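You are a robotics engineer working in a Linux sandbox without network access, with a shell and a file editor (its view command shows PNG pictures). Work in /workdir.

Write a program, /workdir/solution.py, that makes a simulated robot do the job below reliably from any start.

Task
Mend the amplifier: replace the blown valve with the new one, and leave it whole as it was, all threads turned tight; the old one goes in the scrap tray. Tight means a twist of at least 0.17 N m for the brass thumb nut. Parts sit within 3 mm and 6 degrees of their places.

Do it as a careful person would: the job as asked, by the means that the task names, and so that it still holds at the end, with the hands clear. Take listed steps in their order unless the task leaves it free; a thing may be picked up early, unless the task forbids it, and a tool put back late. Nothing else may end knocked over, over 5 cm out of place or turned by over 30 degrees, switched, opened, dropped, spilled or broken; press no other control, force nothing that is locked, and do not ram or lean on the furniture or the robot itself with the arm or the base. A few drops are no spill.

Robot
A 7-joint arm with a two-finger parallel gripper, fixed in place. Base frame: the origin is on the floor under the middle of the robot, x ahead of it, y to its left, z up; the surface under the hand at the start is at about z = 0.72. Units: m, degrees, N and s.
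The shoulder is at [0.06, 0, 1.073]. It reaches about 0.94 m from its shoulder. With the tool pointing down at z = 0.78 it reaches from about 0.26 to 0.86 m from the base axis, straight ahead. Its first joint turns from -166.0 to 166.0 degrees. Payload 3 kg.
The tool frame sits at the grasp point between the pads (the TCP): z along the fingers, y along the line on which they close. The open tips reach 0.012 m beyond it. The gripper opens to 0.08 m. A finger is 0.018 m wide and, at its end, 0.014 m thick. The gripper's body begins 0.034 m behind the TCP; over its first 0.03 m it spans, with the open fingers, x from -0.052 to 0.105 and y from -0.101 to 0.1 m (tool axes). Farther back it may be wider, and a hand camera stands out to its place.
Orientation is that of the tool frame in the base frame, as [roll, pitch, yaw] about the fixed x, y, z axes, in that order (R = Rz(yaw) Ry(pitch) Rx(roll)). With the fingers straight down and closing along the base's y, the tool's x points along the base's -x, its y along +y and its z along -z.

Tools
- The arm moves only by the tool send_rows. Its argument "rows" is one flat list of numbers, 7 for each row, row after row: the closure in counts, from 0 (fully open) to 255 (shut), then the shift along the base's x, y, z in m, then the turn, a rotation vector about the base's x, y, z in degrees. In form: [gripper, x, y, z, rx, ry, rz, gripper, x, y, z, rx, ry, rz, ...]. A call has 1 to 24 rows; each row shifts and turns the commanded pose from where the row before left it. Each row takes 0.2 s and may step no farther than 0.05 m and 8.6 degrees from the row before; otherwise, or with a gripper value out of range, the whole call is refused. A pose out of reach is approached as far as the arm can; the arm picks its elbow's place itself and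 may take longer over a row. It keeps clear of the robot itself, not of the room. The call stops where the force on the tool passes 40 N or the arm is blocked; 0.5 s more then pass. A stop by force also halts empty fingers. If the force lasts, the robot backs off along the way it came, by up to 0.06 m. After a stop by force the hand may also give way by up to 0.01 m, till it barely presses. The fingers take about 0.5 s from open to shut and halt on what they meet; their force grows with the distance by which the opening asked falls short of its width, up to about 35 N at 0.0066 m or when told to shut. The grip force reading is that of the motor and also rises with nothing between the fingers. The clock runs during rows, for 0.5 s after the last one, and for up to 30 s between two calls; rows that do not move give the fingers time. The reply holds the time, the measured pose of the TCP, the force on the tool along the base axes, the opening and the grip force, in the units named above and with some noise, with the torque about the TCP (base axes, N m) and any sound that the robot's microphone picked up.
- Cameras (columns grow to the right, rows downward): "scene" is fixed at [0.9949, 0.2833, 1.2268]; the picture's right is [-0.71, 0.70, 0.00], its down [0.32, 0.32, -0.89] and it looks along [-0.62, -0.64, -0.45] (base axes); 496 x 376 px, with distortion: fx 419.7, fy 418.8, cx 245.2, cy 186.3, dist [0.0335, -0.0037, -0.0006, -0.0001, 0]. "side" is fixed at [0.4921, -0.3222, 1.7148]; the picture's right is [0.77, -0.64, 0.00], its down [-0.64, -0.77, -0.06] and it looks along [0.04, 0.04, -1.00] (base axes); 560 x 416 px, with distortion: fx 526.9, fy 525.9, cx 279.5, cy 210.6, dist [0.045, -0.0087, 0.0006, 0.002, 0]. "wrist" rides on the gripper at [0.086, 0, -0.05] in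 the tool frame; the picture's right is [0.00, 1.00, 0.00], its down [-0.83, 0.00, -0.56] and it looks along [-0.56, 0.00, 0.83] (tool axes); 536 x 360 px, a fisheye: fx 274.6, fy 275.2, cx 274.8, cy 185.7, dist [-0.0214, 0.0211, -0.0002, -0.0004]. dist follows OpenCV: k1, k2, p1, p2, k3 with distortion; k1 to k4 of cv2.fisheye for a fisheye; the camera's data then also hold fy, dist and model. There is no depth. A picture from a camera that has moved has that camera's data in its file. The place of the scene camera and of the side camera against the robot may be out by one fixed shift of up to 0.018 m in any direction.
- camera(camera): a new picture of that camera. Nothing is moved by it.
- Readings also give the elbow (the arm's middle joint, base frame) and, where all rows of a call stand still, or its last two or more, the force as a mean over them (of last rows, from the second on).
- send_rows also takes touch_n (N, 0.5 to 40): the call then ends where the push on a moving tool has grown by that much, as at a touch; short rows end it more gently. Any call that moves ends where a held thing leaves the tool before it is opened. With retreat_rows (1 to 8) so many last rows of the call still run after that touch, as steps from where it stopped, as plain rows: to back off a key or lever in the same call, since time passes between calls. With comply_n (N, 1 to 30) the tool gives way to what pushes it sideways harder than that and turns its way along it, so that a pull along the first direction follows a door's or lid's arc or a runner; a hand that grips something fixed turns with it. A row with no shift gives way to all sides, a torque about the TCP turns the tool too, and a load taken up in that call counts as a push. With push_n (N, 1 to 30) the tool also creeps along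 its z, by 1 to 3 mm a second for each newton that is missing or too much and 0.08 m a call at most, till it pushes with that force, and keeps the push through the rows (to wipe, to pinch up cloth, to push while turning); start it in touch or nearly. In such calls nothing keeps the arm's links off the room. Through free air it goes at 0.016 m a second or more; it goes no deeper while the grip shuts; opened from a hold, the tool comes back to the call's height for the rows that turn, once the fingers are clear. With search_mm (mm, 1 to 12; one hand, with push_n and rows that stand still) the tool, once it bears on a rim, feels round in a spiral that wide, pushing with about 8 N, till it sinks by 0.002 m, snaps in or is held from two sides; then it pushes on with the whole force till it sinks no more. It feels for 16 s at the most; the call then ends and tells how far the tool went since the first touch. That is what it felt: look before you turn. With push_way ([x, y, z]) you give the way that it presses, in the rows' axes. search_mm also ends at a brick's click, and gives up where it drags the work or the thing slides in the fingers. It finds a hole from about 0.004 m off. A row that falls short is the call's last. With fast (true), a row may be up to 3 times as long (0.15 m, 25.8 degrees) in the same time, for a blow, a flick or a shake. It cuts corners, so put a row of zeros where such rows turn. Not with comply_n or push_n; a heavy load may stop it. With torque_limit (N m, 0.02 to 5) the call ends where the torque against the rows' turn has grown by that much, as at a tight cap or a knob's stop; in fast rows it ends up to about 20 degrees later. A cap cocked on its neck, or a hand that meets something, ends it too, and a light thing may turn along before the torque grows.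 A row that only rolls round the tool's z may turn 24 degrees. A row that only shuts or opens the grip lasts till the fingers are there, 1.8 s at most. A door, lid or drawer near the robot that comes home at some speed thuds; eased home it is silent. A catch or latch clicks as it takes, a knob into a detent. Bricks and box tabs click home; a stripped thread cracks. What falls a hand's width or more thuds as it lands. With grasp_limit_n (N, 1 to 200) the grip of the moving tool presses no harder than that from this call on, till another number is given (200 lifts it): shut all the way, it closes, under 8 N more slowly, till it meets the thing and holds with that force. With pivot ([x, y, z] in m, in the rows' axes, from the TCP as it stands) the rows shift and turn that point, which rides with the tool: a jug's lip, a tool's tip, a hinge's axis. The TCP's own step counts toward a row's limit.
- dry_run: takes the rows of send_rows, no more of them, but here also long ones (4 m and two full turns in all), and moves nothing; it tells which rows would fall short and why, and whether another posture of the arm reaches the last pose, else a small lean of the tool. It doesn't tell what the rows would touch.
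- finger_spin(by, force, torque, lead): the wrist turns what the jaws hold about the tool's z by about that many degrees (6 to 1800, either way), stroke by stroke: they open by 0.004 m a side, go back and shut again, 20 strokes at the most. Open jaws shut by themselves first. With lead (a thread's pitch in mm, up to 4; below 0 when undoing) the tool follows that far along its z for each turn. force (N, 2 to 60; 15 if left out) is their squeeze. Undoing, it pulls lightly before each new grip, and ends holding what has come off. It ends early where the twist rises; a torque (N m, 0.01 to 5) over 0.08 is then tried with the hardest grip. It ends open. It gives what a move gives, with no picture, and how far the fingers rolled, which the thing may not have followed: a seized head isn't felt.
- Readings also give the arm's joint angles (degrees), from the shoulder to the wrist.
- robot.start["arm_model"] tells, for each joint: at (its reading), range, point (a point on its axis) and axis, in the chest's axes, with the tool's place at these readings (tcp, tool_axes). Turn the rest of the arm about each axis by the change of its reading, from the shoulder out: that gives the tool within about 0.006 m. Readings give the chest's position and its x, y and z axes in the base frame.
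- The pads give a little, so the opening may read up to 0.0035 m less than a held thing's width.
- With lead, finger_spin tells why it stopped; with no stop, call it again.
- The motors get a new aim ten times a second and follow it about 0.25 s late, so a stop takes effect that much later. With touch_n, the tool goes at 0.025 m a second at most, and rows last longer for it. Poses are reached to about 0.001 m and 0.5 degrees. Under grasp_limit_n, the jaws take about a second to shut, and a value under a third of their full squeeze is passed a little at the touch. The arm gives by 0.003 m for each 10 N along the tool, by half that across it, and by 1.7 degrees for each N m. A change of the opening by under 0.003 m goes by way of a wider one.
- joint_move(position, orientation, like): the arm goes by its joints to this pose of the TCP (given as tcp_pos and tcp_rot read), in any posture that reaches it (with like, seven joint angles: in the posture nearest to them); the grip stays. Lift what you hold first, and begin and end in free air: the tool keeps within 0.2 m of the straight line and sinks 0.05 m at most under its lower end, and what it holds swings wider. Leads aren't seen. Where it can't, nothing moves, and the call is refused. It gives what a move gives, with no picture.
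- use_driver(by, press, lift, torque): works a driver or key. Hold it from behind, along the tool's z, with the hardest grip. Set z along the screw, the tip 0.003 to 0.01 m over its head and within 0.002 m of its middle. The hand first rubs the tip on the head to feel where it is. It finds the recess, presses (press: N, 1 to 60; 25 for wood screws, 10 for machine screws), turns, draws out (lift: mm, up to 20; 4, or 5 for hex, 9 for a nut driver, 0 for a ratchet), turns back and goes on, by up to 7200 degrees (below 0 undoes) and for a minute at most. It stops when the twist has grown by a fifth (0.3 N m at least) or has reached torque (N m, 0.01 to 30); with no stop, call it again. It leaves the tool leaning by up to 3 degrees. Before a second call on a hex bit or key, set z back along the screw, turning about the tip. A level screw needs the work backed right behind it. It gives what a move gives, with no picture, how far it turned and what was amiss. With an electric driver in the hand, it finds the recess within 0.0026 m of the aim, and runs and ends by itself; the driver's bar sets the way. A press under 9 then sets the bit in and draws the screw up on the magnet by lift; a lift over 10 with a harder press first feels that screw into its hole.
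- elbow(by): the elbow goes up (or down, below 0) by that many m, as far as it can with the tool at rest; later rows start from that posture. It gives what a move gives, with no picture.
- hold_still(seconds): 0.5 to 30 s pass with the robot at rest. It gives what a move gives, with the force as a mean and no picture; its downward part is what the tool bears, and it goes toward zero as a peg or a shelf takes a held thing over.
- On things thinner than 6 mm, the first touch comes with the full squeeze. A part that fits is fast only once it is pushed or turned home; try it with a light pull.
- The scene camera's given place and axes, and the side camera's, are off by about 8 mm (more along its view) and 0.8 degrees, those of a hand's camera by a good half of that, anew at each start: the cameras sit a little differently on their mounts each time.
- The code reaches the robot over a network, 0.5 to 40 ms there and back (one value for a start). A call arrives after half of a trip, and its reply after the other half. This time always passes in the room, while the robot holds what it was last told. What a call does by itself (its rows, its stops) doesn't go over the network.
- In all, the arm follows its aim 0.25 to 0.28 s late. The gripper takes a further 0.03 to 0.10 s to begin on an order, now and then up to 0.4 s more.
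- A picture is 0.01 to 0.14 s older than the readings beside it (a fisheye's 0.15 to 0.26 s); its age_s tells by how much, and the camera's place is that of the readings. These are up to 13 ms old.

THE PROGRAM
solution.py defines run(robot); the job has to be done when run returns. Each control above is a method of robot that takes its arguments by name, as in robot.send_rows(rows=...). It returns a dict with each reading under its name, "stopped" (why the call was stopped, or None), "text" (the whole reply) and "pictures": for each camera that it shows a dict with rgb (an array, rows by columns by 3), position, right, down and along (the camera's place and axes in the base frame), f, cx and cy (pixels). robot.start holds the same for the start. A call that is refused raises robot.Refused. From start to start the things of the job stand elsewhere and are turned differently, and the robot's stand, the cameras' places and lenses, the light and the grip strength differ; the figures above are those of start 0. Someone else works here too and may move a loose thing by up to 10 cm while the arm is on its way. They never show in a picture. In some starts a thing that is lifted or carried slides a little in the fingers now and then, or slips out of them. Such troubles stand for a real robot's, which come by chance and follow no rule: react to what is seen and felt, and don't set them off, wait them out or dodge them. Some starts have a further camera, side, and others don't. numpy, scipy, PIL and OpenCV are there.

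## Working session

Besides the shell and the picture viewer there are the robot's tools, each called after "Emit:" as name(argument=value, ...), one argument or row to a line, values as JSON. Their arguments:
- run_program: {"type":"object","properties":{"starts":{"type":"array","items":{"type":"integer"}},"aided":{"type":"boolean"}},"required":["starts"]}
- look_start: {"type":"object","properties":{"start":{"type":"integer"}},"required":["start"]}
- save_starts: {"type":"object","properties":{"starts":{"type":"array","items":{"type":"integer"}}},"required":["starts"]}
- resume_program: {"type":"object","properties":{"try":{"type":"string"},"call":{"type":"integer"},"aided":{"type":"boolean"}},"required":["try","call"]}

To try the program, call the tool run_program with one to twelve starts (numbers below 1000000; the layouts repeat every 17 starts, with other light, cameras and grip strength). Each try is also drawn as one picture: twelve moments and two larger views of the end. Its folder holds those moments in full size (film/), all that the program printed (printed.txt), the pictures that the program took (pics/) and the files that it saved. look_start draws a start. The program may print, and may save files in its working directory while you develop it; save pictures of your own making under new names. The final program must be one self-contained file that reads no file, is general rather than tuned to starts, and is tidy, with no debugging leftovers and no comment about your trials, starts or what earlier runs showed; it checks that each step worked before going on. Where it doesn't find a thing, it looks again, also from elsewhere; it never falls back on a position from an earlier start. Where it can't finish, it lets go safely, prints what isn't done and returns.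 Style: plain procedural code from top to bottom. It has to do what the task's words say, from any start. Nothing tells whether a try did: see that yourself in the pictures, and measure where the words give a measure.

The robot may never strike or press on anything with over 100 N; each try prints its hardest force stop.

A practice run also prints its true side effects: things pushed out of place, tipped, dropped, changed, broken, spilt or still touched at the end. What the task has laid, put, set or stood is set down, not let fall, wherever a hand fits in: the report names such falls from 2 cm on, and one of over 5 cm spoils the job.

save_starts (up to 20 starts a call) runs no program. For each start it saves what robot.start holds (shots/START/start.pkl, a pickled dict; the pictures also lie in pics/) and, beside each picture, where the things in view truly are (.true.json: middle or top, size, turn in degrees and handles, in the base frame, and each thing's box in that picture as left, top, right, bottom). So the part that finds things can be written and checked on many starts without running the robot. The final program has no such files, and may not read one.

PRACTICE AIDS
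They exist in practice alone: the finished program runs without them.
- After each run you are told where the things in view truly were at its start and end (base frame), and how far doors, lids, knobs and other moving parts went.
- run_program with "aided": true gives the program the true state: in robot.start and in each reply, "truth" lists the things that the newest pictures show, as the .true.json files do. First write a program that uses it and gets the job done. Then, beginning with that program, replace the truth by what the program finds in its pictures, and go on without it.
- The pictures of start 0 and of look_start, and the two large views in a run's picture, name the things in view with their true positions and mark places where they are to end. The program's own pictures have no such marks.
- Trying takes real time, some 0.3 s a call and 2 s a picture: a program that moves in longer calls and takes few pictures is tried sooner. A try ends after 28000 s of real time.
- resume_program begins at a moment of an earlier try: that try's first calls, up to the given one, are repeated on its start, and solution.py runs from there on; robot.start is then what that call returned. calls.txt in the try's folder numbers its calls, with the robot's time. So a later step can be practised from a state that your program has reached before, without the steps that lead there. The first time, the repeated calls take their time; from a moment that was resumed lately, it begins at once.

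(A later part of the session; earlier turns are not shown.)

```bash
cd /workdir; cat src/c_camera.py src/d_fit.py
```

```text
# ---------------------------------------------------------------- the wrist camera

def ramp(value, low, high):
    return np.clip((value - low) / (high - low), 0.0, 1.0)


def blur(image, sigma):
    return cv2.GaussianBlur(image, (0, 0), sigma)


def camera_pose(picture, mount=None):
    """Place and axes of the camera, with the error of its mount taken out."""
    mount = state["mount"] if mount is None else mount
    return picture["position"] + picture["axes"] @ mount[:3], picture["axes"] @ Rotation.from_rotvec(mount[3:]).as_matrix()


def stretch(picture, angle):
    k, square = picture["dist"], angle * angle
    return 1.0 + square * (k[0] + square * (k[1] + square * (k[2] + square * k[3])))


def project(picture, points, mount=None):
    lens, axes = camera_pose(picture, mount)
    seen = (np.asarray(points) - lens) @ axes
    off = np.hypot(seen[..., 0], seen[..., 1]) + 1e-12
    angle = np.minimum(np.arctan2(off, seen[..., 2]), 1.5)
    flat_view = seen[..., :2] * (angle * stretch(picture, angle) / off)[..., None]
    return flat_view * (picture["f"], picture["fy"]) + (picture["cx"], picture["cy"])


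def sample(image, pixels):
    """The image's values at a table of pixels; zero outside it."""
    return cv2.remap(image, np.ascontiguousarray(pixels, np.float32), None, cv2.INTER_LINEAR)


def paint(mask, pixels, value, margin):
    hull = cv2.convexHull(np.round(pixels).astype(np.int32))
    cv2.fillConvexPoly(mask, hull, value)
    cv2.polylines(mask, [hull], True, value, 2 * margin + 1)


def colour_layers(colour):
    """Layers that tell, from 0 to 1, what each pixel looks like; colours count from the table's green."""
    logs = np.log(blur(colour, 1.0) + 4.0)
    warm, cool = logs[..., 0] - logs[..., 1], logs[..., 2] - logs[..., 1]
    if "tint" not in state:
        green = (warm + cool < -0.1) & (warm < 0.1) & (cool > -0.45) & (logs[..., 1] > 4.0)
        state["tint"] = [float(np.median(one[green])) for one in (warm, cool, logs[..., 1])]
    warm, cool = warm - state["tint"][0], cool - state["tint"][1]
    grey = colour.mean(axis=2)
    detail = blur(np.abs(blur(grey, 0.9) - blur(grey, 1.8)) / (blur(grey, 4.0) + 20.0), 1.5)
    busy = ramp(detail - 1.5 * np.percentile(detail, 30), 0.002, 0.014)
    table = ramp(0.17 - np.hypot(np.maximum(warm, -0.6 * warm), 0.7 * cool), 0.0, 0.06) * (1.0 - busy)
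    red, yellow = ramp(warm + cool, 0.45, 0.75), ramp(-cool - 0.5 * warm, 0.3, 0.55)
    wood = ramp(0.25 - np.hypot(warm - 0.42, cool + 0.28), 0.0, 0.1)
    return {"red": red, "yellow": yellow, "wood": wood, "table": table * ramp(logs[..., 1] - state["tint"][2], -0.55, -0.35),
            "grey": (1.0 - table) * (1.0 - np.maximum(np.maximum(red, yellow), wood))}


def edge_layers(colour):
    """Images in which outlines are steps, and the way in which edges run (as twice their angle)."""
    smooth = blur(colour, 0.7)
    red, green, blue = (smooth[..., i] * np.exp(-tint) for i, tint in enumerate((state["tint"][0], 0.0, state["tint"][1])))
    level = blur(smooth.mean(axis=2), 5.0) + 20.0
    steps = {"red": (red - green) / level, "yellow": (green - blue) / level, "any": np.log(smooth + 20.0)}
    down, across = np.gradient(blur(steps["any"], 0.6), axis=(0, 1))
    power = (across ** 2 + down ** 2).sum(axis=2)
    grain = np.dstack([(across ** 2 - down ** 2).sum(axis=2), 2.0 * (across * down).sum(axis=2)])
    return {"steps": steps, "grain": blur(grain / (power + 8.0 * np.percentile(power, 30) + 2e-4)[..., None], 0.8)}


def prepared(taken):
    picture = dict(taken)
    left, _, right = np.linalg.svd(np.array([taken["right"], taken["down"], taken["along"]]).T)
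    colour = taken["rgb"].astype(np.float32)
    picture.update(colour_layers(colour), axes=left @ right)
    picture.update(edge_layers(colour))
    rows, columns = np.indices(colour.shape[:2])
    mask = (np.hypot(columns - taken["cx"], rows - taken["cy"]) < 1.05 * taken["f"]).astype(np.float32)
    finger = np.vstack([FINGER, [(0.012, 0.035, -0.045), (0.012, -0.012, -0.045)]]) + (0.0, state["width"] / 2, 0.0)
    for part in [finger, finger * (1.0, -1.0, 1.0)] + ([state["load"]] if "load" in state else []):
        paint(mask, project(picture, state["turn"].apply(part) + state["tcp"]), 0.0, 8)
    picture["open"] = cv2.erode(mask, np.ones((5, 5)), borderValue=0.0)
    return picture


def take_picture():
    return prepared(state["robot"].camera(camera="wrist")["pictures"]["wrist"])


def viewpoint(point, yaw, lean, distance):
    """Where the TCP is when the camera has the point before it at this distance."""
    return point - attitude(yaw, lean).apply(LENS + distance * GAZE)


def look_at(point, yaw, lean, distance):
    """A picture of the point from about this side, or from the nearest side that has room."""
    choices = [(abs(turn) + 1.5 * abs(tip) + 600.0 * more, yaw + turn, lean + tip, distance + more)
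               for turn in range(-120, 121, 15) for tip in (0, -10, 10, -20, 20) for more in (0.0, 0.03, 0.06, 0.1)]
    for _, yaw, lean, distance in sorted(choices):
        tcp = viewpoint(point, yaw, lean, distance)
        if tcp[2] > TABLE + 0.03 and arm_room(tcp, yaw, lean) > 15.0 and clearance(tcp, yaw, lean, state["width"], (), state.get("load")) > 0.02:
            travel(tcp, yaw, lean)
            return take_picture()
    raise Trouble("there is no room to look")


# ---------------------------------------------------------------- fitting shapes to pictures

def lathe(profile):
    """Corners of a round body given by (radius, height) pairs."""
    return np.array([radius * heading(angle) + z * UP for radius, z in profile for angle in range(0, 360, 12)])


def block(xs, ys, zs):
    return np.array([(x, y, z) for x in xs for y in ys for z in zs])


def ball(radius, step):
    return radius * lathe([(np.cos(angle), np.sin(angle)) for angle in np.radians(np.arange(-90, 91, step))])


def rounded(xs, ys, zs, radius):
    return (block(*[(low + radius, high - radius) for low, high in (xs, ys, zs)])[:, None] + ball(radius, 30)[::2]).reshape(-1, 3)


DOME = ball(0.0107, 12) + 0.0425 * UP

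# For each kind of thing: the layer that shows it, the image in which its outline is a step, and its convex bodies.
LOOKS = {
    "amplifier": ("red", "red", [rounded((-0.1298, 0.1298), (-0.0386, 0.1106), (0.005, 0.0475), 0.004)]),
    "cage": ("grey", "any", [block((-0.066, 0.066), (-0.026, 0.026), (0.0, 0.088)), block((-0.12, 0.12), (-0.014, 0.014), (0.0, 0.002))]),
    "shield": ("grey", "any", [lathe([(0.015, 0.0), (0.015, 0.062)]), lathe([(0.015, 0.062)])]),
    "valve": ("grey", "any", [np.vstack([lathe([(0.01, 0.007), (0.0108, 0.008)]), DOME]), DOME]),
    "nut": ("yellow", "yellow", [lathe([(0.0126, 0.005), (0.0126, 0.0135)])]),
    "tray": ("yellow", "yellow", [rounded((-0.064, 0.064), (-0.049, 0.049), (0.0, 0.028), 0.004)]),
    "holder": ("wood", "any", [block((-0.04, 0.04), (-0.04, 0.04), (0.0, 0.008)), block((-0.023, 0.023), (-0.023, 0.023), (0.008, 0.026))]),
}
LARGE = ("amplifier", "cage", "tray")

# The heights at which a standing thing is sought, and the range and step of the turns that are tried.
SLICES = {"amplifier": [0.03], "cage": [0.002, 0.03, 0.07], "tray": [0.016], "holder": [0.02], "nut": [0.008],
          "valve": [0.012, 0.028, 0.046], "shield": [0.05, 0.06]}
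TURNS = {"amplifier": (360, 6), "cage": (180, 6), "tray": (180, 10), "holder": (90, 10)}


def placed(name, place, points):
    """Points of a thing, given as it stands, in the base frame."""
    if place["lying"]:
        radius, height = SOLIDS[kind(name)][0][4], SOLIDS[kind(name)][0][6]
        points = np.stack([points[:, 2] - height / 2, points[:, 1], radius - points[:, 0]], axis=1)
    return local(place, points)


def riders(name, place):
    """The parts that now sit on the amplifier, each at its seat."""
    return {part: thing(local(place, SEATS[part]), place["yaw"]) for part in state["fitted"] if name == "amplifier"}


def free_pixels(picture, name):
    """The part of a picture that neither the hand nor a known thing takes up that could pass for this one."""
    mask, layer = picture["open"].copy(), LOOKS[kind(name)][0]
    for other, place in world.items():
        alike = LOOKS[kind(other)][0] == layer or (layer == "grey" and name not in state["fallen"])
        blocks = solids(other, place) if alike else solids(other, place)[1:] if (layer, other) == ("grey", "amplifier") else []
        for x, y, half_x, half_y, radius, bottom, top in blocks if other != name else []:
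            spread = np.linspace(-1.0, 1.0, 5)
            corners = block(x + (half_x + radius) * spread, y + (half_y + radius) * spread, (bottom, top))
            paint(mask, project(picture, local(place, corners)), 0.0, 5)
    return mask


def level_map(pictures, masks, layer, grid):
    """A layer's mean over the pictures, at a grid of points."""
    total, weight = 0.0, 0.0
    for picture, mask in zip(pictures, masks):
        pixels = project(picture, grid)
        shown = sample(mask, pixels)
        total, weight = total + shown * sample(picture[layer], pixels), weight + shown
    return total / np.maximum(weight, min(1.5, len(pictures)))


def square_grid(middle, reach, step):
    steps = np.arange(-round(reach / step), round(reach / step) + 1) * step
    return np.stack([*np.meshgrid(middle[0] + steps, middle[1] + steps, indexing="ij"), np.full((len(steps),) * 2, TABLE)], axis=-1)


def on_table(point):
    return "rim" not in state or cv2.pointPolygonTest(state["rim"], (float(point[0]), float(point[1])), True) > 0.015


def sweep_level(pictures, masks, name, grid, step):
    """Scored places on a level grid: the thing's layer should fill its solids and end around them."""
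    layer = LOOKS[kind(name)][0]
    stencil = square_grid((0.0, 0.0), 0.18 if kind(name) in LARGE else 0.06, step)
    poses = [(yaw, False) for yaw in range(0, *TURNS.get(kind(name), (1, 1)))]
    poses += [(yaw, True) for yaw in range(0, 180, 15) if kind(name) in ("valve", "shield")]
    maps = {z: level_map(pictures, masks, layer, grid + z * UP) for z in SLICES[kind(name)] + [0.012] * poses[-1][1]}
    found = []
    for yaw, lying in poses:
        heights = [0.012] if lying else SLICES[kind(name)]
        gaps = np.array([distance_to(name, thing(TABLE * UP, yaw, lying), stencil + z * UP) for z in heights])
        inside = np.array([ndimage.binary_fill_holes(gap < (0.002 if kind(name) in LARGE else -0.001)) for gap in gaps])
        outside = (gaps > 0.012) & (gaps < 0.026) & ~inside
        kernels = (inside / inside.sum() - (1.8 if layer == "grey" else 1.0) * outside / outside.sum()).astype(np.float32)
        score = sum(cv2.filter2D(maps[z], -1, kernel, borderType=cv2.BORDER_CONSTANT) for z, kernel in zip(heights, kernels))
        peaks = (score == cv2.dilate(score, np.ones((7, 7)))) & (score > 0.15)
        found += [(value, thing(point, yaw, lying)) for value, point in zip(score[peaks], grid[peaks])]
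    return found


def sweep(pictures, name, around, reach, count):
    """The likeliest places of a thing on the table; one that has fallen may also rest on another."""
    step = 0.006 if kind(name) in LARGE else 0.003
    grid, masks = square_grid(around, reach + 0.05, step), [free_pixels(picture, name) for picture in pictures]
    found = []
    for level in np.unique(support(name, grid)) if name in state["fallen"] else [TABLE]:
        found += sweep_level(pictures, masks, name, grid + (level - TABLE) * UP, step)
    places = []
    for value, place in sorted(found, key=lambda one: -one[0]):
        at = place["at"]
        rivals = [other["at"] for _, other in places if other["lying"] == place["lying"]]
        if len(rivals) == count or apart(at, around) > reach or not (kind(name) in ("amplifier", "tray") or on_table(at)):
            continue
        taken = any(distance_to(other, world[other], at + 0.015 * UP) < -0.002 for other in world if other != name)
        again = any(np.linalg.norm(at - other) < 0.015 for other in rivals)
        if not taken and not again and at[2] < support(name, at) + 0.003:
            places.append((value, place))
    return places


def hidden(lens, points, scene):
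    """Which points lie behind the things of the scene."""
    way = (lens - points) / np.linalg.norm(lens - points, axis=1, keepdims=True)
    probes = points[:, None] + way[:, None] * np.arange(0.004, 0.12, 0.007)[:, None]
    gaps = [distance_to(name, place, probes).min(axis=1) for name, place in scene.items() if apart(place["at"], points[0]) < 0.35]
    return np.min(gaps + [np.ones(len(points))], axis=0) < -0.0008


def outline(picture, name, place, body, scene):
    """Points of a body's outline that the picture shows (in the thing's frame), and the outward way at each."""
    lens = camera_pose(picture)[0]
    rays = placed(name, place, body) - lens
    ring = body[cv2.convexHull((rays[:, :2] / np.maximum(-rays[:, 2:], 0.005)).astype(np.float32), returnPoints=False)[:, 0]]
    ring = np.vstack([ring, ring[:1]])
    run = np.concatenate([[0.0], np.cumsum(np.linalg.norm(np.diff(ring, axis=0), axis=1))])
    marks = np.linspace(0.0, run[-1], int(np.clip(run[-1] / 0.003, 40, 120)), endpoint=False)
    points, ahead = (np.stack([np.interp(marks + more, run, ring[:, i]) for i in range(3)], axis=1) for more in (0.0, 0.001))
    pixels = project(picture, placed(name, place, points))
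    along = project(picture, placed(name, place, ahead)) - pixels
    normals = along[:, ::-1] * (1.0, -1.0) / (np.linalg.norm(along, axis=1, keepdims=True) + 1e-9)
    normals *= np.sign(np.sum(normals * (pixels - pixels.mean(axis=0))))
    shown = (sample(picture["open"], pixels[None])[0] > 0.99) & ~hidden(lens, placed(name, place, points), scene)
    return points[shown], normals[shown]


def outlines(pictures, name, place):
    """All outlines of a thing, for the amplifier with its nuts: (picture, step image, points, normals)."""
    scene = {**world, name: place, **riders(name, place)}
    if len(SOLIDS[kind(name)]) == 1:
        del scene[name]
    bodies = [(LOOKS[kind(name)][1], body) for body in LOOKS[kind(name)][2][:1 if place["lying"] else None]]
    bodies += [("yellow", LOOKS["nut"][2][0] + SEATS[part]) for part in riders(name, place) if kind(part) == "nut"]
    found = [(picture, layer, *outline(picture, name, place, body, scene)) for picture in pictures for layer, body in bodies]
    return [one for one in found if len(one[2])]


def agreement(pictures, name, place, shifts):
    """How well the pictures' edges run along the outline, from -1 to 1, for each shift of the place."""
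    total, count = np.zeros(len(shifts)), 10.0
    for picture, _, points, normals in outlines(pictures, name, place):
        grain = sample(picture["grain"], project(picture, placed(name, place, points) + shifts[:, None]))
        doubled = np.stack([normals[:, 0] ** 2 - normals[:, 1] ** 2, 2.0 * normals[:, 0] * normals[:, 1]], axis=1)
        total, count = total + np.sum(grain * doubled, axis=(1, 2)), count + len(points)
    return total / count


def valve_ends(pictures, name, place):
    """A lying valve's middle and the way its top points: its pins are stripes along it, its discs stripes across."""
    along, across = np.meshgrid(np.arange(-100, 101) * 0.0005, np.arange(-14, 15) * 0.0005)
    strip = local(place, np.stack([along, across, np.full(along.shape, SOLIDS[kind(name)][0][4])], axis=-1))
    stripes, busy = 0.0, 0.0
    for picture in pictures:
        lengthwise, crosswise = (np.mean(slope ** 2, axis=0) for slope in np.gradient(sample(picture["steps"]["any"].mean(axis=2), project(picture, strip))))
        total = lengthwise + crosswise + 0.5 * np.mean(lengthwise + crosswise)
        stripes, busy = stripes + (lengthwise - crosswise) / total, busy + (lengthwise + crosswise) / total
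    choices = []
    for way in (1.0, -1.0):
        for middle in np.arange(-0.014, 0.0141, 0.001):
            mm = 1000.0 * way * (along[0] - middle)
            pattern = np.interp(mm, (-30, -27, -16, -12.5, -10, 4, 7, 14, 17), (0.0, 1.0, 1.0, -1.0, 0.0, 0.0, -1.0, -0.8, 0.0))
            extent = np.interp(np.abs(mm), (6, 12, 27, 31, 35, 36), (-1.0, 1.0, 1.0, -1.0, -1.0, 0.0))
            choices.append((stripes @ pattern + 0.5 * busy @ extent, way, middle))
    _, way, middle = max(choices)
    return thing(place["at"] + middle * heading(place["yaw"]), place["yaw"] + 90.0 * (1.0 - way), True)


def snap(pictures, name, place):
    """The place nearby whose outline agrees best with the pictures."""
    steps = np.arange(-0.009, 0.0091, 0.0015)
    on_holder = "holder" in world and kind(name) in ("valve", "nut") and apart(place["at"], world["holder"]["at"]) < 0.07
    turns = np.arange(-2, 3) * 6.0 if place["lying"] else [0.0] if SOLIDS[kind(name)][0][4] else np.arange(-2, 3) * 3.0
    choices = []
    for height in TABLE + np.array([0.0, 0.008, 0.017, 0.026]) if on_holder else [place["at"][2]]:
        shifts = steps[:, None] * heading(place["yaw"] + 90.0) if place["lying"] else block(*[(1 + on_holder) * steps] * 2, [0.0])
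        for turn in turns:
            start = thing(at_height(place["at"], height), place["yaw"] + turn, place["lying"])
            values = agreement(pictures, name, start, shifts)
            choices.append((values.max(), thing(start["at"] + shifts[values.argmax()], start["yaw"], start["lying"])))
    return max(choices, key=lambda one: one[0])


def nearest_steps(picture, layer, pixels, normals, reach):
    """Where the picture has a step near each outline point, and how clear it is."""
    offsets = np.arange(-reach - 1.0, reach + 1.01, 0.5)
    profile = sample(picture["steps"][layer], pixels[:, None] + normals[:, None] * offsets[:, None])
    slope = profile[:, :-2] - profile[:, 2:]
    slope = np.linalg.norm(slope, axis=2) / 1.7 if layer == "any" else slope
    offsets = offsets[1:-1]
    best = np.clip(np.argmax(slope * np.exp(-0.5 * (offsets / reach) ** 2), axis=1), 1, len(offsets) - 2)
    before, peak, after = (slope[np.arange(len(best)), best + i] for i in (-1, 0, 1))
    between = np.clip(0.5 * (before - after) / np.minimum(before - 2 * peak + after, -1e-6), -1.5, 1.5)
    return pixels + normals * (offsets[best] + 0.5 * between)[:, None], ramp(peak, 0.008, 0.05)


def refine(pictures, name, place, reaches=(3.0, 2.0, 1.5), calibrate=False):
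    """Move a place, and the camera's mount if asked, till the outlines lie on the pictures' steps."""
    for reach in reaches:
        marks = [(picture, points, normals, *nearest_steps(picture, layer, project(picture, placed(name, place, points)), normals, reach))
                 for picture, layer, points, normals in outlines(pictures, name, place)]

        def moved(change):
            return thing(place["at"] + 0.001 * at_height(change, 0.0), place["yaw"] + 0.5 * change[2], place["lying"])

        def mount(change):
            return state["mount"] + change[3:] * np.repeat([0.001, 0.004], 3) if calibrate else state["mount"]

        def misses(change):
            return np.concatenate([0.1 * change[:3], mount(change) * np.repeat([100.0, 60.0], 3)] + [
                clear * np.sum((project(picture, placed(name, moved(change), points), mount(change)) - found) * normals, axis=1)
                for picture, points, normals, found, clear in marks])

        change = optimize.least_squares(misses, np.zeros(9 if calibrate else 3), loss="cauchy", f_scale=0.3 * reach, max_nfev=15).x
        place, state["mount"] = moved(change), mount(change)
    return place
```

```bash
cd /workdir; cat src/e_find.py src/f_handle.py
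```

```text
# ---------------------------------------------------------------- finding things

def candidates(pictures, name, around, reach, count):
    """Where the pictures may show a thing, each place with a score, the best first."""
    found = []
    for fill, place in sweep(pictures, name, around, reach, count):
        value, place = snap(pictures, name, place)
        found.append((value + 0.4 * fill, place))
    return sorted(found, key=lambda one: -one[0])


def fit_of(pictures, name, place):
    return agreement(pictures, name, place, np.zeros((1, 3)))[0]


def high_view(angle):
    travel(high_point(angle), angle, 8.0)
    return take_picture()


def overview(angle):
    """Pictures of the table from high up, around a bearing."""
    return [high_view(angle + turn) for turn in sorted((-24.0, 0.0, 24.0), reverse=bool(bearing(state["tcp"]) > angle))]


def red_bearings():
    """Look round, farther and farther to both sides, and give the bearing of whatever is red on the table."""
    first, grid = bearing(state["tcp"]), square_grid(SHOULDER, 0.85, 0.01) + 0.03 * UP
    for turn in (0.0, -35.0, 35.0, -70.0, 70.0, -105.0, 105.0):
        if abs(first + turn) < 120.0:
            picture = high_view(first + turn) if turn or "amplifier" in world else take_picture()
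            red = ndimage.binary_opening(level_map([picture], [picture["open"]], "red", grid) > 0.5, iterations=2)
            labels, count = ndimage.label(red & (np.abs(np.linalg.norm((grid - SHOULDER)[..., :2], axis=-1) - 0.57) < 0.27))
            if count:
                yield float(np.clip(bearing(grid[labels == 1 + np.bincount(labels[labels > 0] - 1).argmax()].mean(axis=0)), -115.0, 115.0))


def set_amplifier(place):
    world["amplifier"] = place
    world.update(riders("amplifier", place))


def amplifier_view(number):
    aim, turn, distance = [((0.0, 0.02), 90.0, 0.3), ((-0.08, 0.01), 20.0, 0.21), ((0.08, 0.01), 160.0, 0.21)][number]
    return look_at(on_amplifier(*aim, DECK), world["amplifier"]["yaw"] + turn, 10.0, distance)


def find_amplifier():
    """Find the amplifier, and learn from its outline how the camera sits on the hand."""
    for angle in red_bearings():
        state["mount"] = np.zeros(6)
        pictures = overview(angle)
        found = candidates(pictures, "amplifier", SHOULDER + 0.6 * heading(angle), 0.35, 6)
        if not found or found[0][0] < 0.5:
            continue
        set_amplifier(found[0][1])
        pictures += [amplifier_view(number) for number in range(3)]
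        set_amplifier(refine(pictures, "amplifier", world["amplifier"], (12.0, 8.0, 5.0, 3.0, 2.0, 1.5), calibrate=True))
        if min(fit_of([one], "amplifier", world["amplifier"]) for one in pictures[3:]) > 0.5:
            return pictures
    raise Trouble("the amplifier was not found")


def check_amplifier():
    """Measure the amplifier's place anew, as it shifts under the work; the more it has, the more looks it gets."""
    pictures, former = [], world["amplifier"]
    for number in range(3):
        pictures.append(amplifier_view(number))
        tries = [refine(pictures, "amplifier", world["amplifier"], (12.0, 8.0, 5.0, 3.0, 2.0, 1.5)[first:]) for first in range(4)]
        place = max(tries, key=lambda one: fit_of(pictures, "amplifier", one))
        if min(fit_of([one], "amplifier", place) for one in pictures) < 0.5:
            find_amplifier()
            return
        set_amplifier(place)
        if apart(place["at"], former["at"]) < 0.0015 and abs(place["yaw"] - former["yaw"]) < 0.7:
            return


def inspect(name, around):
    """Look for a thing near a point, from two sides; true if it was found."""
    large = kind(name) in ("cage", "tray", "holder")
    for _ in range(3):
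        aim = around + 0.025 * UP
        pictures = [look_at(aim, bearing(aim) + turn, 0.0, 0.26 if large else 0.18) for turn in (-35.0, 35.0)]
        found = candidates(pictures, name, around, 0.13, 3)
        if not found or found[0][0] < 0.45:
            return False
        place = found[0][1]
        if apart(place["at"], around) > 0.035:
            around = place["at"]
            continue
        if place["lying"]:
            world[name] = place
            if kind(name) == "valve":
                sides = sorted((place["yaw"] - 90.0, place["yaw"] + 90.0), key=lambda yaw: abs(wrist_yaw(aim, yaw) - state["yaw"]))
                close = [look_at(place["at"] + 0.011 * UP, yaw, 0.0, 0.125) for yaw in sides]
                world[name] = valve_ends(close, name, snap(pictures + close, name, place)[1])
        else:
            former = world.get(name, place)["yaw"]
            place = refine(pictures, name, place)
            world[name] = thing(place["at"], former if SOLIDS[kind(name)][0][4] else wrap(2.0 * place["yaw"], 2.0 * former) / 2.0)
        return True
    return False


def find(name):
    """Find a loose thing where it was last known, or else anywhere on the table."""
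    state["unsure"].add(name)
    found = name in world and inspect(name, world[name]["at"])
    for turn in (0.0, -40.0, 40.0):
        if found:
            break
        world.pop(name, None)
        pictures = overview(bearing(world["amplifier"]["at"]) + turn)
        spots = [place["at"] for _, place in candidates(pictures, name, world["amplifier"]["at"], 0.5, 3)]
        spots += [world["holder"]["at"]] if kind(name) == "valve" and "holder" in world else []
        found = any(inspect(name, spot) for spot in spots if apart(spot, SHOULDER) < 0.95)
    if not found:
        raise Trouble(f"the {name} was not found")
    state["unsure"].remove(name)


def confirm(name):
    """A last look: has the thing stayed where it was?"""
    pictures = [take_picture()]
    value, place = snap(pictures, name, world[name])
    if value < 0.2 or (fit_of(pictures, name, world[name]) < 0.6 * value and apart(place["at"], world[name]["at"]) > 0.004):
        state["unsure"].add(name)
        raise Trouble(f"the {name} is not where it was")


def map_table(pictures):
    """Note how far each point of the table is from anything that is not bare table."""
    grid = square_grid(world["amplifier"]["at"], 0.65, 0.01)
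    bare = np.max([blur(level_map([picture], [picture["open"]], "table", grid), 0.7) for picture in pictures], axis=0) > 0.4
    room = 0.01 * ndimage.distance_transform_edt(ndimage.binary_closing(bare))
    labels = ndimage.label(room > 0.015)[0]
    top = grid[labels == 1 + np.bincount(labels[labels > 0] - 1).argmax()]
    state.update(table=(grid, room), rim=cv2.convexHull(top[:, :2].astype(np.float32)))


def survey(_):
    pictures = find_amplifier()
    map_table(pictures)
    for name in ("tray", "holder", "new valve"):
        found = candidates(pictures, name, world["amplifier"]["at"], 0.5, 3)
        if found and found[0][0] > (0.5 if name == "new valve" else 0.65):
            world[name] = found[0][1]
    if "new valve" not in world and "holder" in world:
        world["new valve"] = thing(world["holder"]["at"])
    find("new valve")
    find("tray")


# ---------------------------------------------------------------- picking up and setting down

def surface(name, place):
    """Points on a thing, in the base frame."""
    points = []
    for x, y, half_x, half_y, radius, bottom, top in solids(name, place):
        spans = (x - half_x - 0.8 * radius, x + half_x + 0.8 * radius), (y - half_y - 0.8 * radius, y + half_y + 0.8 * radius), (bottom, top)
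        points.append(block(*[np.linspace(low, high, int((high - low) / 0.022) + 2) for low, high in spans]))
    return local(place, np.vstack(points))


def grip_point(name, place):
    if place["lying"]:
        return place["at"] + 0.012 * heading(place["yaw"]) + (SOLIDS[kind(name)][0][4] + 0.0055) * UP
    return place["at"] + GRIPS[kind(name)][0] * UP


def roomiest(name, point, yaws, lean, slack=3.0):
    """Of the yaws, the first ones preferred, the one that leaves hand and arm most room; None if there is none."""
    best, best_yaw = -np.inf, None
    for rank, yaw in enumerate(yaws):
        arm = min(arm_room(point + rise * UP, yaw, lean) for rise in (0.0, 0.1))
        gap = clearance(point, yaw, lean, GRIPS[kind(name)][2], (name,)) if arm > slack else 0.0
        value = 1000.0 * min(gap, 0.015) + 0.3 * min(arm, 20.0) - 0.1 * rank
        if gap > 0.003 and value > best:
            best, best_yaw = value, yaw
    return best_yaw


def all_round(yaw, step=15):
    return [yaw + turn for turn in sorted(range(step - 180, 181, step), key=abs)]


def grip_yaw(name, place, lean=0.0):
    """How to turn the hand for a thing. A long one is gripped the same way round each time, if that can be done."""
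    for yaws in ([place["yaw"]], [place["yaw"] + 180.0]) if name == "cage" or place["lying"] else [all_round(place["yaw"])]:
        yaw = roomiest(name, grip_point(name, place), yaws, lean, 5.0)
        if yaw is not None:
            return yaw
    raise Trouble(f"there is no room for the hand at the {name}")


def free_places(name, yaws, lying=False):
    """Places on the bare table, the nearest first, that keep well away from the other things."""
    grid, room = state["table"]
    spots = grid[::2, ::2].reshape(-1, 3)
    out = np.linalg.norm((spots - SHOULDER)[:, :2], axis=1)
    cost = np.linalg.norm(spots - world["amplifier"]["at"], axis=1) + 3.0 * np.maximum(np.abs(out - 0.52) - 0.06, 0.0)
    for other in ("new valve", "tray"):
        if other in world and other != name:
            cost += 3.0 * np.maximum(0.24 - np.linalg.norm(spots - world[other]["at"], axis=1), 0.0)
    usable = np.flatnonzero((out > 0.36) & (out < 0.7) & (room[::2, ::2].ravel() > 0.03))
    for margin in (0.06, 0.035):
        for spot in spots[usable[np.argsort(cost[usable])]]:
            for yaw in yaws:
                place = thing(spot, yaw, lying)
                points = surface(name, place)
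                cells = np.clip(np.round((points - grid[0, 0])[:, :2] / 0.01).astype(int), 0, len(grid) - 1)
                if room[cells[:, 0], cells[:, 1]].min() > 0.7 * margin and all(
                        distance_to(other, world[other], points).min() > margin for other in world if other != name):
                    yield place


def is_held(name):
    return abs(state["width"] - GRIPS[kind(name)][1]) < 0.004


def grasp(name, point, yaw, lean):
    """Come down round a thing after a last look, and shut the jaws on it."""
    _, _, opening, squeeze, _ = GRIPS[kind(name)]
    row(width=opening)
    travel(point + 0.045 * UP, yaw, lean)
    confirm("amplifier" if name in state["fitted"] else name)
    settle(point + 0.045 * UP, yaw, lean)
    state["unsure"].add(name)
    if not move(point, yaw, lean, 0.003, touch_n=4.0):
        raise Trouble(f"the fingers met something beside the {name}")
    settle(point, yaw, lean)
    jaws(0.0, squeeze)
    if not is_held(name):
        raise Trouble(f"the fingers did not close on the {name}")
    state["unsure"].remove(name)


def lift(name, place):
    """Draw the gripped thing straight up; from here on it is the hand's load."""
    to_tool = state["turn"].inv()
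    foot = to_tool.apply(place["at"] - state["tcp"]) * (1.0, 0.0, 1.0)
    state.update(held=name, foot=foot, load=to_tool.apply(surface(name, place) - place["at"]) + foot,
                 twist=state["yaw"] - place["yaw"] if place["lying"] else 0.0, lying=place["lying"])
    state["fitted"].discard(name)
    del world[name]
    raised = shift(0.02 * UP, step=0.003) and shift((GRIPS[kind(name)][4] - 0.02) * UP, step=0.01)
    if not (raised and is_held(name)):
        raise Trouble(f"the {name} did not come up with the hand")


def release(name, place):
    """Open the jaws on a thing that now rests at a place, and rise clear of it."""
    if not is_held(name):
        raise Trouble(f"the {name} has left the fingers")
    del state["held"], state["load"]
    world[name] = place
    jaws(GRIPS[kind(name)][2], GRIPS[kind(name)][3])
    if not shift(0.045 * UP, step=0.012):
        raise Trouble(f"the hand did not come free of the {name}")


def set_down(name, place, yaw, lean):
    goal = place["at"] - attitude(yaw, lean).apply(state["foot"])
    travel(goal + 0.03 * UP, yaw, lean)
    settle(goal + 0.03 * UP, yaw, lean)
    if not touch_down(0.04) or state["tcp"][2] - goal[2] > 0.02:
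        grid, room = state["table"]
        room[np.linalg.norm((grid - goal)[..., :2], axis=-1) < 0.06] = 0.0
        raise Trouble(f"the {name} did not come to rest")
    release(name, thing(at_height(state["tcp"] + state["turn"].apply(state["foot"]), place["at"][2]), place["yaw"], place["lying"]))


def park(name, lean=None):
    """Set the held thing down on a free part of the table."""
    lean = round(state["lean"]) if lean is None else lean
    for place in free_places(name, all_round(state["yaw"] - state["twist"], 45), state["lying"]):
        yaw = place["yaw"] + state["twist"]
        if roomiest(name, place["at"] - attitude(yaw, lean).apply(state["foot"]), [yaw], lean, 20.0) is not None:
            return set_down(name, place, yaw, lean)
    raise Trouble(f"there is no free place for the {name}")


def stand_up(name):
    """Grip a lying thing aslant and tip it upright; where the hand has no room for that, lay it elsewhere."""
    place = world[name]
    point = grip_point(name, place)
    if roomiest(name, point, [place["yaw"]], 48.0, 10.0) is not None:
        grasp(name, point, place["yaw"], 48.0)
        foot = state["turn"].inv().apply(placed(name, place, np.zeros((1, 3)))[0] - state["tcp"]) * (1.0, 0.0, 1.0)
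        lift(name, place)
        state.update(foot=foot, lying=False)
        park(name, -42.0)
    else:
        grasp(name, point, grip_yaw(name, place), 0.0)
        lift(name, place)
        across = bearing(place["at"]) + 90.0
        for spot in free_places(name, [across, across + 20.0, across + 180.0], True):
            yaw, point = spot["yaw"] + state["twist"], grip_point(name, spot)
            if None not in (roomiest(name, point, [yaw], 0.0, 20.0), roomiest(name, point, [spot["yaw"]], 48.0, 20.0)):
                set_down(name, spot, yaw, 0.0)
                break
        else:
            raise Trouble(f"there is no free place for the {name}")
    find(name)


def rescue(name):
    """Bring a thing that has fallen onto another back to the table, if the hand has room there."""
    place = world[name]
    point = grip_point(name, place) + 0.002 * UP
    for lean in (0.0, -20.0, -30.0, 30.0, 45.0):
        yaw = roomiest(name, point, [place["yaw"], place["yaw"] + 180.0] if place["lying"] else all_round(0.0, 10), lean, 5.0)
        if yaw is not None:
            grasp(name, point, yaw, lean)
            lift(name, place)
            park(name, lean)
            state["fallen"].remove(name)
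            return find(name)


def gather():
    """Find whatever has slipped from the fingers, and get it off the amplifier."""
    for name in sorted(state["fallen"]):
        if name in state["unsure"]:
            find(name)
        if world[name]["at"][2] < TABLE + 0.03:
            state["fallen"].remove(name)
        else:
            rescue(name)


def fetch(name, lean=0.0):
    """Pick a thing up from the table, upright."""
    if name in state["unsure"]:
        find(name)
    for _ in range(3):
        if world[name]["lying"]:
            stand_up(name)
    place = world[name]
    if place["lying"]:
        raise Trouble(f"the {name} does not stand")
    grasp(name, grip_point(name, place), grip_yaw(name, place, lean), lean)
    lift(name, place)


# ---------------------------------------------------------------- seating parts

def seat_of(name):
    return thing(on_amplifier(*SEATS[name]), world["amplifier"]["yaw"])


def likeliest(misses):
    """Where to try a seat next, along the tool's x and y from where it should be, after misses at such offsets."""
    offsets = square_grid((0.0, 0.0), 0.005, 0.0002)[..., :2]
    odds = (1.0 + np.sum((offsets / (0.002, 0.0016)) ** 2, axis=-1)) ** -2.0
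    for miss in misses:
        odds *= 1.0 - 0.93 * (np.linalg.norm(offsets - miss, axis=-1) < 0.0008)
    return offsets[np.unravel_index(blur(odds, 3.0).argmax(), odds.shape)]


def seat(name, yaw, lean):
    """Lower the held part onto its seat, feeling round for it where it catches on the rim."""
    place, rest = seat_of(name), THREAD if kind(name) == "nut" else 0.0
    goal = place["at"] - attitude(yaw, lean).apply(state["foot"])
    over = goal + GRIPS[kind(name)][4] * UP
    travel(over, yaw, lean)
    if name != "cage":
        confirm("amplifier")
    settle(over, yaw, lean)
    move(goal + (RIM + 0.004) * UP, yaw, lean, 0.002, touch_n=3.0)
    hover = max(state["tcp"][2], goal[2] + RIM + 0.002)
    if hover > goal[2] + RIM + 0.012:
        raise Trouble(f"the {name} caught on its way down")
    snaps, state["snapped"], misses = kind(name) in ("valve", "shield"), False, []
    force, sunk = (16.0, 0.004) if kind(name) == "valve" else (2.5, (RIM + rest) / 2)
    axes = np.array([heading(yaw), heading(yaw + 90.0)])
    for _ in range(30 if snaps else 2):
        shift((hover - state["tcp"][2]) * UP, step=0.005)
        settle(at_height(goal + likeliest(misses) @ axes, hover), yaw, lean, 0.0003)
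        touch_down(hover - goal[2] + 0.01, force)
        if not is_held(name):
            break
        if not snaps and state["tcp"][2] - goal[2] > sunk:
            send([row()] * 3, push_n=5.5, search_mm=5, push_way=[0, 0, -1])
        if snaps and not state["snapped"] and state["tcp"][2] - goal[2] < 0.008:
            send([row()] * 8, push_n=force + 5.0)
        if state["snapped"] or (not snaps and -0.004 < state["tcp"][2] - goal[2] < sunk):
            release(name, place)
            state["fitted"].add(name)
            return
        misses.append(axes @ (state["tcp"] - goal))
        hover = max(hover, state["tcp"][2] + 0.0015)
    raise Trouble(f"the {name} did not go onto its seat")


def top_height(name):
    """Feel with the shut fingers how far a fitted part's top is above where it should be."""
    place = seat_of(name)
    yaw = grip_yaw(name, place)
    top = place["at"] + (SOLIDS[kind(name)][0][6] + 0.0123) * UP + 0.005 * heading(yaw + 90.0)
    row(width=0.0)
    travel(top + 0.035 * UP, yaw)
    move(top + 0.02 * UP, yaw, 0.0, 0.005)
    touch_down(0.03)
    height = state["tcp"][2] - top[2]
    shift(0.03 * UP)
    return height
```

```bash
cd /workdir; cat src/g_steps.py; cat dev/dbg.py; cat dev/x4.py
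```

```text
# ---------------------------------------------------------------- turning the nuts

def nut_room(name):
    """A nut's grip point, a lean that clears the cage, the best yaw, and the two ends of a stroke."""
    point, choices = grip_point(name, seat_of(name)), []
    yaws = bearing(point) + np.arange(-115.0, 206.0, 5.0)
    for rank, lean in enumerate((-30.0, -26.0, -22.0, 38.0, 45.0, 52.0)):
        arm = np.array([min(arm_room(point + rise * UP, yaw, lean) for rise in (0.0, 0.05)) for yaw in yaws])
        pushes = np.sign(lean) * np.array([0.0, PAD_MIDDLE - STROKE, PAD_MIDDLE + STROKE])
        gaps = np.array([[clearance(point + push * heading(yaw), yaw, lean, 0.038, (name,), above=point[2] + 0.002) if room > 3.0 else 0.0
                          for push in pushes] for yaw, room in zip(yaws, arm)])
        values = 1000.0 * np.minimum(gaps.min(axis=1), 0.003) + 0.5 * np.minimum(arm, 18.0) - 0.2 * rank
        labels, count = ndimage.label(gaps[:, 0] > 0.0015)
        for span in (np.flatnonzero(labels == label) for label in range(1, count + 1)):
            best = max(span, key=lambda index: values[index] - 0.1 * abs(index - span.mean()))
            choices += [(values[best] + 1.5 * min(len(span), 8), lean, yaws[span], yaws[best])] if len(span) > 2 else []
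    if not choices:
        raise Trouble(f"there is no room for the hand at the {name}")
    _, lean, span, yaw = max(choices, key=lambda one: one[0])
    return point, lean, yaw, max(span[0], span.mean() - 18.0), min(span[-1], span.mean() + 18.0)


def roll_nut(name, point, yaw, lean, rounds):
    """Roll a nut between the loose pads, stroking it with each in turn: about five rounds undo it by a turn."""
    short = min(0.001 * state["knocks"][name], 0.003)
    along, across = (STROKE - short) * np.sign(rounds) * heading(yaw), 0.0036 * heading(yaw + 90.0)
    rise = np.clip(0.0002 * (state["rolled"][name] + rounds / 2), 0.0, THREAD)
    settle(point + rise * UP + (PAD_MIDDLE + short) * np.sign(lean) * heading(yaw), yaw, lean, 0.0008)
    strokes = [row(width=0.027), row(along - across)]
    strokes += [row(-2 * along), row(2 * across), row(2 * along), row(-2 * across)] * abs(rounds)
    if not send(strokes + [row(across - along)]):
        state["knocks"][name] += 1
        raise Trouble(f"the hand was stopped at the {name}")
    state["rolled"][name] += rounds


def regrip_nut(name, point, yaw, lean):
    """Turn the open jaws round a nut to a yaw and shut them; gives the grip point as the jaws have centred it."""
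    jaws(0.034)
    move(point, yaw, lean)
    settle(point, yaw, lean)
    jaws(0.0)
    if not is_held(name):
        raise Trouble(f"the fingers did not close on the {name}")
    return centred(point)


def centred(point):
    """The point, moved along the jaws' line to where the gripped thing has drawn the hand."""
    across = heading(state["yaw"] + 90.0)
    return point + across * ((state["tcp"] - point) @ across)


def twist_nut(degrees):
    """Turn the gripped nut clockwise in small steps; true if it withstood well over the twist asked for."""
    twists, count = [], max(4, int(degrees / 5.0))
    for _ in range(count):
        if not shift((0.0, 0.0, 0.0), (0.0, 0.0, -degrees / count)):
            raise Trouble("the hand was stopped at the nut")
        twists.append(state["reply"]["torque"][2])
        if len(twists) > 1 and np.mean(twists[-2:]) > 0.34:
            break
    return np.mean(sorted(twists)[-2:]) > 0.26


# ---------------------------------------------------------------- the steps of the job

def take_off_nut(name):
    if name not in state["fitted"]:
        return
    check_amplifier()
    point, lean, yaw, low, high = nut_room(name)
    grasp(name, point, low, lean)
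    point = centred(point)
    shift((0.0, 0.0, 0.0), (0.0, 0.0, high - low))
    jaws(0.034)
    move(point, yaw, lean)
    while state["rolled"][name] < 25:
        roll_nut(name, point, yaw, lean, 5)
    for _ in range(8):
        roll_nut(name, point, yaw, lean, 3)
        regrip_nut(name, point + THREAD * UP, yaw, lean)
        before = force_now()[2]
        shift(0.003 * UP, step=0.001)
        if force_now()[2] - before > -3.0:
            lift(name, thing(state["tcp"] - GRIPS["nut"][0] * UP, yaw))
            return park(name, lean)
        shift(-0.003 * UP)
        jaws(0.034)
    raise Trouble(f"the {name} does not come off")


def take_out(name, lean=0.0):
    """Lift a part off the amplifier."""
    check_amplifier()
    place = seat_of(name)
    grasp(name, grip_point(name, place), grip_yaw(name, place, lean), lean)
    lift(name, place)


def take_off(name):
    if name in state["fitted"]:
        take_out(name)
        park(name, 0.0)


def tray_pose(name, leans):
    """A place in the tray that the hand reaches, with its yaw and the first of the leans that serves."""
    tray = world["tray"]
    spots = local(tray, block(np.arange(-0.03, 0.031, 0.015), (-0.015, 0.0, 0.015), (0.004,)))
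    for lean in leans:
        for spot in sorted(spots, key=lambda one: apart(one, tray["at"])):
            point = spot + GRIPS["valve"][0] * UP
            yaw = roomiest(name, point, all_round(bearing(spot)), lean, 12.0)
            if yaw is not None:
                return thing(spot, yaw), yaw, lean
    raise Trouble("the tray is out of reach")


def scrap(name):
    if "tray" in state["unsure"]:
        find("tray")
    if name not in state["fitted"] and np.all(np.abs(within(world["tray"], world[name]["at"])[:2]) < (0.05, 0.038)):
        return
    place, yaw, lean = tray_pose(name, (0.0, -10.0, -20.0, -30.0))
    if name in state["fitted"]:
        take_out(name, lean)
    else:
        fetch(name, lean)
    travel(grip_point(name, place) + 0.07 * UP, yaw, lean)
    confirm("tray")
    set_down(name, place, yaw, lean)


def put_on(name):
    if name in state["fitted"]:
        take_off(name)
    check_amplifier()
    fetch(name)
    seat(name, grip_yaw(name, seat_of(name)), 0.0)
    if abs(top_height(name)) > 0.003:
        raise Trouble(f"the {name} does not sit right")


def put_on_nut(name):
    check_amplifier()
    point, lean, yaw, low, high = nut_room(name)
    if name not in state["fitted"]:
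        fetch(name, lean)
        seat(name, yaw, lean)
        state["rolled"][name] = 33
    grasp(name, point + np.clip(0.0002 * state["rolled"][name], 0.0, THREAD) * UP, yaw, lean)
    point = centred(point)
    jaws(0.034)
    while state["rolled"][name] > 3:
        roll_nut(name, point, yaw, lean, -5)
    firm = 0
    for _ in range(10):
        if not firm:
            roll_nut(name, point, yaw, lean, -4)
        regrip_nut(name, point, high, lean)
        firm += twist_nut(high - low)
        jaws(0.034)
        move(point, yaw, lean)
        if firm == 2:
            jaws(0.04)
            shift(0.045 * UP, step=0.012)
            return
    raise Trouble(f"the {name} does not come tight")


def let_go():
    """Leave the hand empty and clear after a step went wrong."""
    name = state.get("held")
    if name and is_held(name):
        shift(np.clip(TABLE + DECK + sum(GRIPS[kind(name)][::4]) - state["tcp"][2], 0.0, GRIPS[kind(name)][4]) * UP, step=0.005)
    for _ in range(3):
        if name and is_held(name):
            try:
                return park(name)
            except Trouble as trouble:
                print(f"Trouble: {trouble}.")
    if name:
        if is_held(name):
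            touch_down(0.3)
        world[name] = thing(at_height(state["tcp"], support(name, state["tcp"])))
        state["unsure"].add(name)
        state["fallen"].add(name)
    state.pop("held", None)
    state.pop("load", None)
    jaws(min(0.08, max(state["width"] + 0.015, 0.035)))
    if clearance(state["tcp"], state["yaw"], state["lean"], state["width"], (name,)) < 0.02:
        shift(0.045 * UP, step=0.01)


def run(robot):
    state.clear()
    world.clear()
    state.update(robot=robot, closure=0.0, mount=np.zeros(6), unsure=set(), fallen=set(), rolled=Counter(), knocks=Counter(),
                 fitted={"left nut", "right nut", "cage", "shield", "blown valve"})
    note(robot.start)
    steps = [(survey, "parts", "find"), (take_off_nut, "left nut", "take off"), (take_off_nut, "right nut", "take off"),
             (take_off, "cage", "take off"), (take_off, "shield", "take off"), (scrap, "blown valve", "scrap"),
             (put_on, "new valve", "put in"), (put_on, "shield", "put on"), (put_on, "cage", "put on"),
             (put_on_nut, "left nut", "do up"), (put_on_nut, "right nut", "do up")]
    for number, (step, name, _) in enumerate(steps):
        for _ in range(5):
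            try:
                gather()
                step(name)
                break
            except (Trouble, robot.Refused) as trouble:
                print(f"Trouble: {trouble}.")
                let_go()
        else:
            print("Not done: " + ", ".join(f"{verb} the {part}" for _, part, verb in steps[number:]) + ".")
            return
    travel(high_point(bearing(state["tcp"])), bearing(state["tcp"]))
    print("The amplifier is mended.")

# ---------------------------------------------------------------- dev only
import pickle, time, traceback
np.set_printoptions(precision=4,suppress=True,linewidth=200)
def log(*a):
    with open('log.txt','a') as f: print(*a,file=f)
def brief(tag,ref=None):
    r=state['reply']; ex=[l for l in r['text'].split('\n') if not l.startswith(('t:','tcp','contact_f','torque','gripper_w','finger_f','joint','elbow','chest','mean f','stops so'))]; ex=[l.replace('the force on the tool changed by as much as was asked','touch').replace('stopped in row','row').split(';')[0].split(' (the read')[0] for l in ex]
    p=np.round((state['tcp']-ref)*1000,1) if ref is not None else state['tcp']
    log(tag,'t%.0f'%r['t'],'c%d'%_calls[0],p,'y%.0f l%.0f'%(state['yaw'],state['lean']),'F',r.get('mean force',r['contact_force']),'Tz',r['torque'][2],'w',r['gripper_width'],'q3 %.0f q6 %.0f'%(r['joint angles'][2],r['joint angles'][5]),[e[:110] for e in ex] or '')
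_shots=[0]; _calls=[0]; _stack=[]
def _pl(p): return '(%.4f %.4f %.3f y%.1f%s)'%(*p['at'],p['yaw'],' L'*p['lying'])
_TN={'cage':'valve cage','shield':'valve shield','left nut':'brass thumb nut','right nut':'brass thumb nut','tray':'scrap tray','holder':'spare valve holder','amplifier':'valve cage'}
def _err(name,p):
    T=[t for t in state.get('truth') or [] if t['name']==_TN.get(name,name)]
    if name=='amplifier':
        T=[t for t in state.get('truth') or [] if t['name']=='practice amplifier']
        if not T: return ''
        e=(p['at']-T[0]['centre'])*1000; return 'e %.1f %.1f y%.1f'%(e@heading(p['yaw']),e@heading(p['yaw']+90),wrap(p['yaw']-T[0]['yaw']))
    if not T: return ''
    t=min(T,key=lambda t:apart(t.get('centre',t.get('top')),p['at'])); c=t.get('centre',t.get('top')); e=(p['at']-c)*1000
    return 'e %.1f %.1f tz %.3f tilt %s'%(e[0],e[1],c[2],t.get('tilt',0))
def take_picture():
    r=state['robot'].camera(camera='wrist'); pic=dict(r['pictures']['wrist']); _calls[0]+=1
    if 'truth' in r: state['truth']=r['truth']
    name='w%03d'%_shots[0]; _shots[0]+=1
    pickle.dump(dict(pic=pic,p=state['tcp'],R=state['turn'].as_matrix(),width=state['width'],truth=r.get('truth'),tag='/'.join(_stack),mount=state.get('mount'),world={k:dict(v) for k,v in world.items()},t=state['reply']['t'],
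        extra={k:state[k] for k in ('fitted','load','foot','held','tint','unsure') if k in state}),open(name+'.pkl','wb'))
    cv2.imwrite(name+'.png',pic['rgb'][:,:,::-1])
    state['shot']=name
    p=prepared(pic); state['last']=p
    return p
def _wrap(name,before=None,after=None):
    fn=globals()[name]
    def inner(*a,**k):
        _stack.append(name+(':'+a[0] if a and isinstance(a[0],str) else ''))
        try:
            if before: before(*a,**k)
            r=fn(*a,**k)
            if after: after(r,*a,**k)
            return r
        except Trouble as e:
            if not getattr(e,'seen',0): e.seen=1; brief('!! %s: %s'%('/'.join(_stack),e))
            raise
        finally: _stack.pop()
    globals()[name]=inner
for _n in ('survey','take_off_nut','take_off','scrap','put_on','put_on_nut','stand_up','find'):
    _wrap(_n,lambda n,_n=_n: log('==',_n,n,'t%.0f'%state['reply']['t'],'c%d'%_calls[0],'real %.0f'%(time.time()-state.setdefault('t0',time.time()))))
_wrap('let_go',lambda:brief('let_go'))
_note=note
def note(reply):
    _note(reply)
    if 'heard' in reply['text'] and 'tint' in state: brief('   send')
    return reply
def _sent(r,rows,**k):
    _calls[0]+=(len(rows)+23)//24
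    t=state['reply']['text']
    if (not r and 'touch_n' not in k) or 'search_mm' in k: brief('   send')
_send=send
def send(rows,**k):
    r=_send(rows,**k); _sent(r,rows,**k); return r
_wrap('candidates',None,lambda r,pics,name,*a: log('  cand',name,state['shot'],' '.join('%.2f%s'%(v,_pl(p)) for v,p in r[:3])))
_wrap('inspect',None,lambda r,name,*a: log('  inspect',name,r,r and _pl(world[name]),r and _err(name,world[name])))
_wrap('check_amplifier',None,lambda r: log('  amp',state['shot'],_pl(world['amplifier']),'%.2f'%fit_of([state['last']],'amplifier',world['amplifier']),_err('amplifier',world['amplifier'])))
_wrap('find_amplifier',None,lambda r: log('  amp',_pl(world['amplifier']),_err('amplifier',world['amplifier']),'mount',state['mount'][:3]*1000,np.degrees(state['mount'][3:])))
_confirm=confirm
def confirm(name):
    try: _confirm(name)
    finally:
        v,p=snap([state['last']],name,world[name]); log('  confirm',name,state['shot'],'%.2f near %.2f at %.1f'%(fit_of([state['last']],name,world[name]),v,1000*apart(p['at'],world[name]['at'])),_err(name,world[name]),
            ('held '+_err(state['held'],thing(state['tcp']+state['turn'].apply(state['foot'])))+' foot z %.3f'%(state['tcp']+state['turn'].apply(state['foot']))[2]) if 'held' in state else '')
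_wrap('confirm')
_wrap('grasp',None,lambda r,name,point,*a: brief('  grasped',point))
_wrap('lift',None,lambda r,*a: brief('  lifted'))
_wrap('release',lambda name,place: brief('  release '+_pl(place),place['at']-state['turn'].apply(state['foot'])))
_wrap('nut_room',None,lambda r,n: log('  nut_room',np.round(r[1:])))
_wrap('regrip_nut',None,lambda r,name,point,*a: brief('  regrip',point))
_wrap('force_now',None,lambda r: log('  force',r))
_wrap('top_height',None,lambda r,n: log('  top %.1f'%(1000*r)))
for _n in ('travel','park','set_down','seat','roll_nut'): _wrap(_n)
def _touched(r,*a):
    if any(s.startswith('seat') for s in _stack):
        name=state['held']; d=(state['tcp']+state['turn'].apply(state['foot'])-seat_of(name)['at'])*1000
        log('   hop',r,'x %.1f y %.1f z %.1f'%(d@heading(state['yaw']),d@heading(state['yaw']+90),d[2]),state['reply']['contact_force'],state['reply']['torque'])
_wrap('touch_down',None,_touched)
_shift=shift
def shift(by,turn=(0.0,0.0,0.0),*a,**k):
    r=_shift(by,turn,*a,**k)
    if turn[2]<0: state.setdefault('tw',[]).append(state['reply']['torque'][2])
    return r
_wrap('twist_nut',None,lambda r,d: log('  twist',r,state.pop('tw',None)))
def _extra(r,name,*a):
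    if EXTRA and not world[name]['lying'] and name!='new valve':
        keep=dict(world[name]); log('  (extra look)',_pl(keep)); inspect(name,keep['at']+(.012,.01,0)); world[name]=keep
_wrap('park',None,_extra)
EXTRA=True
_run=run
def run(robot):
    try: _run(robot)
    except Exception: log(traceback.format_exc()); print('CRASH',traceback.format_exc()[-300:])
    log('END t',state['reply']['t'],'real %.0f'%(time.time()-state['t0']))
def _nutyaw(name):
    take_picture(); p=seat_of(name)['at']; return min([t for t in state['truth'] if t['name']=='brass thumb nut'],key=lambda t:apart(t['centre'],p))['yaw']
_run2=run
def run(robot):
    _run2(robot)
    if not {'left nut','right nut'}<=state['fitted']: return
    for name in ('left nut','right nut'):
        try:
            point,lean,yaw,low,high=nut_room(name); grasp(name,point,low,lean); y0=_nutyaw(name); T=[]
            for k in range(int((high-low)/3)):
                shift((0,0,0),(0,0,3.0)); T.append(state['reply']['torque'][2])
            y1=_nutyaw(name); log('BREAK',name,'turned',wrap(y1-y0),'of',3*len(T),T); jaws(.04); shift(.045*UP,step=.012)
        except Trouble: pass
```

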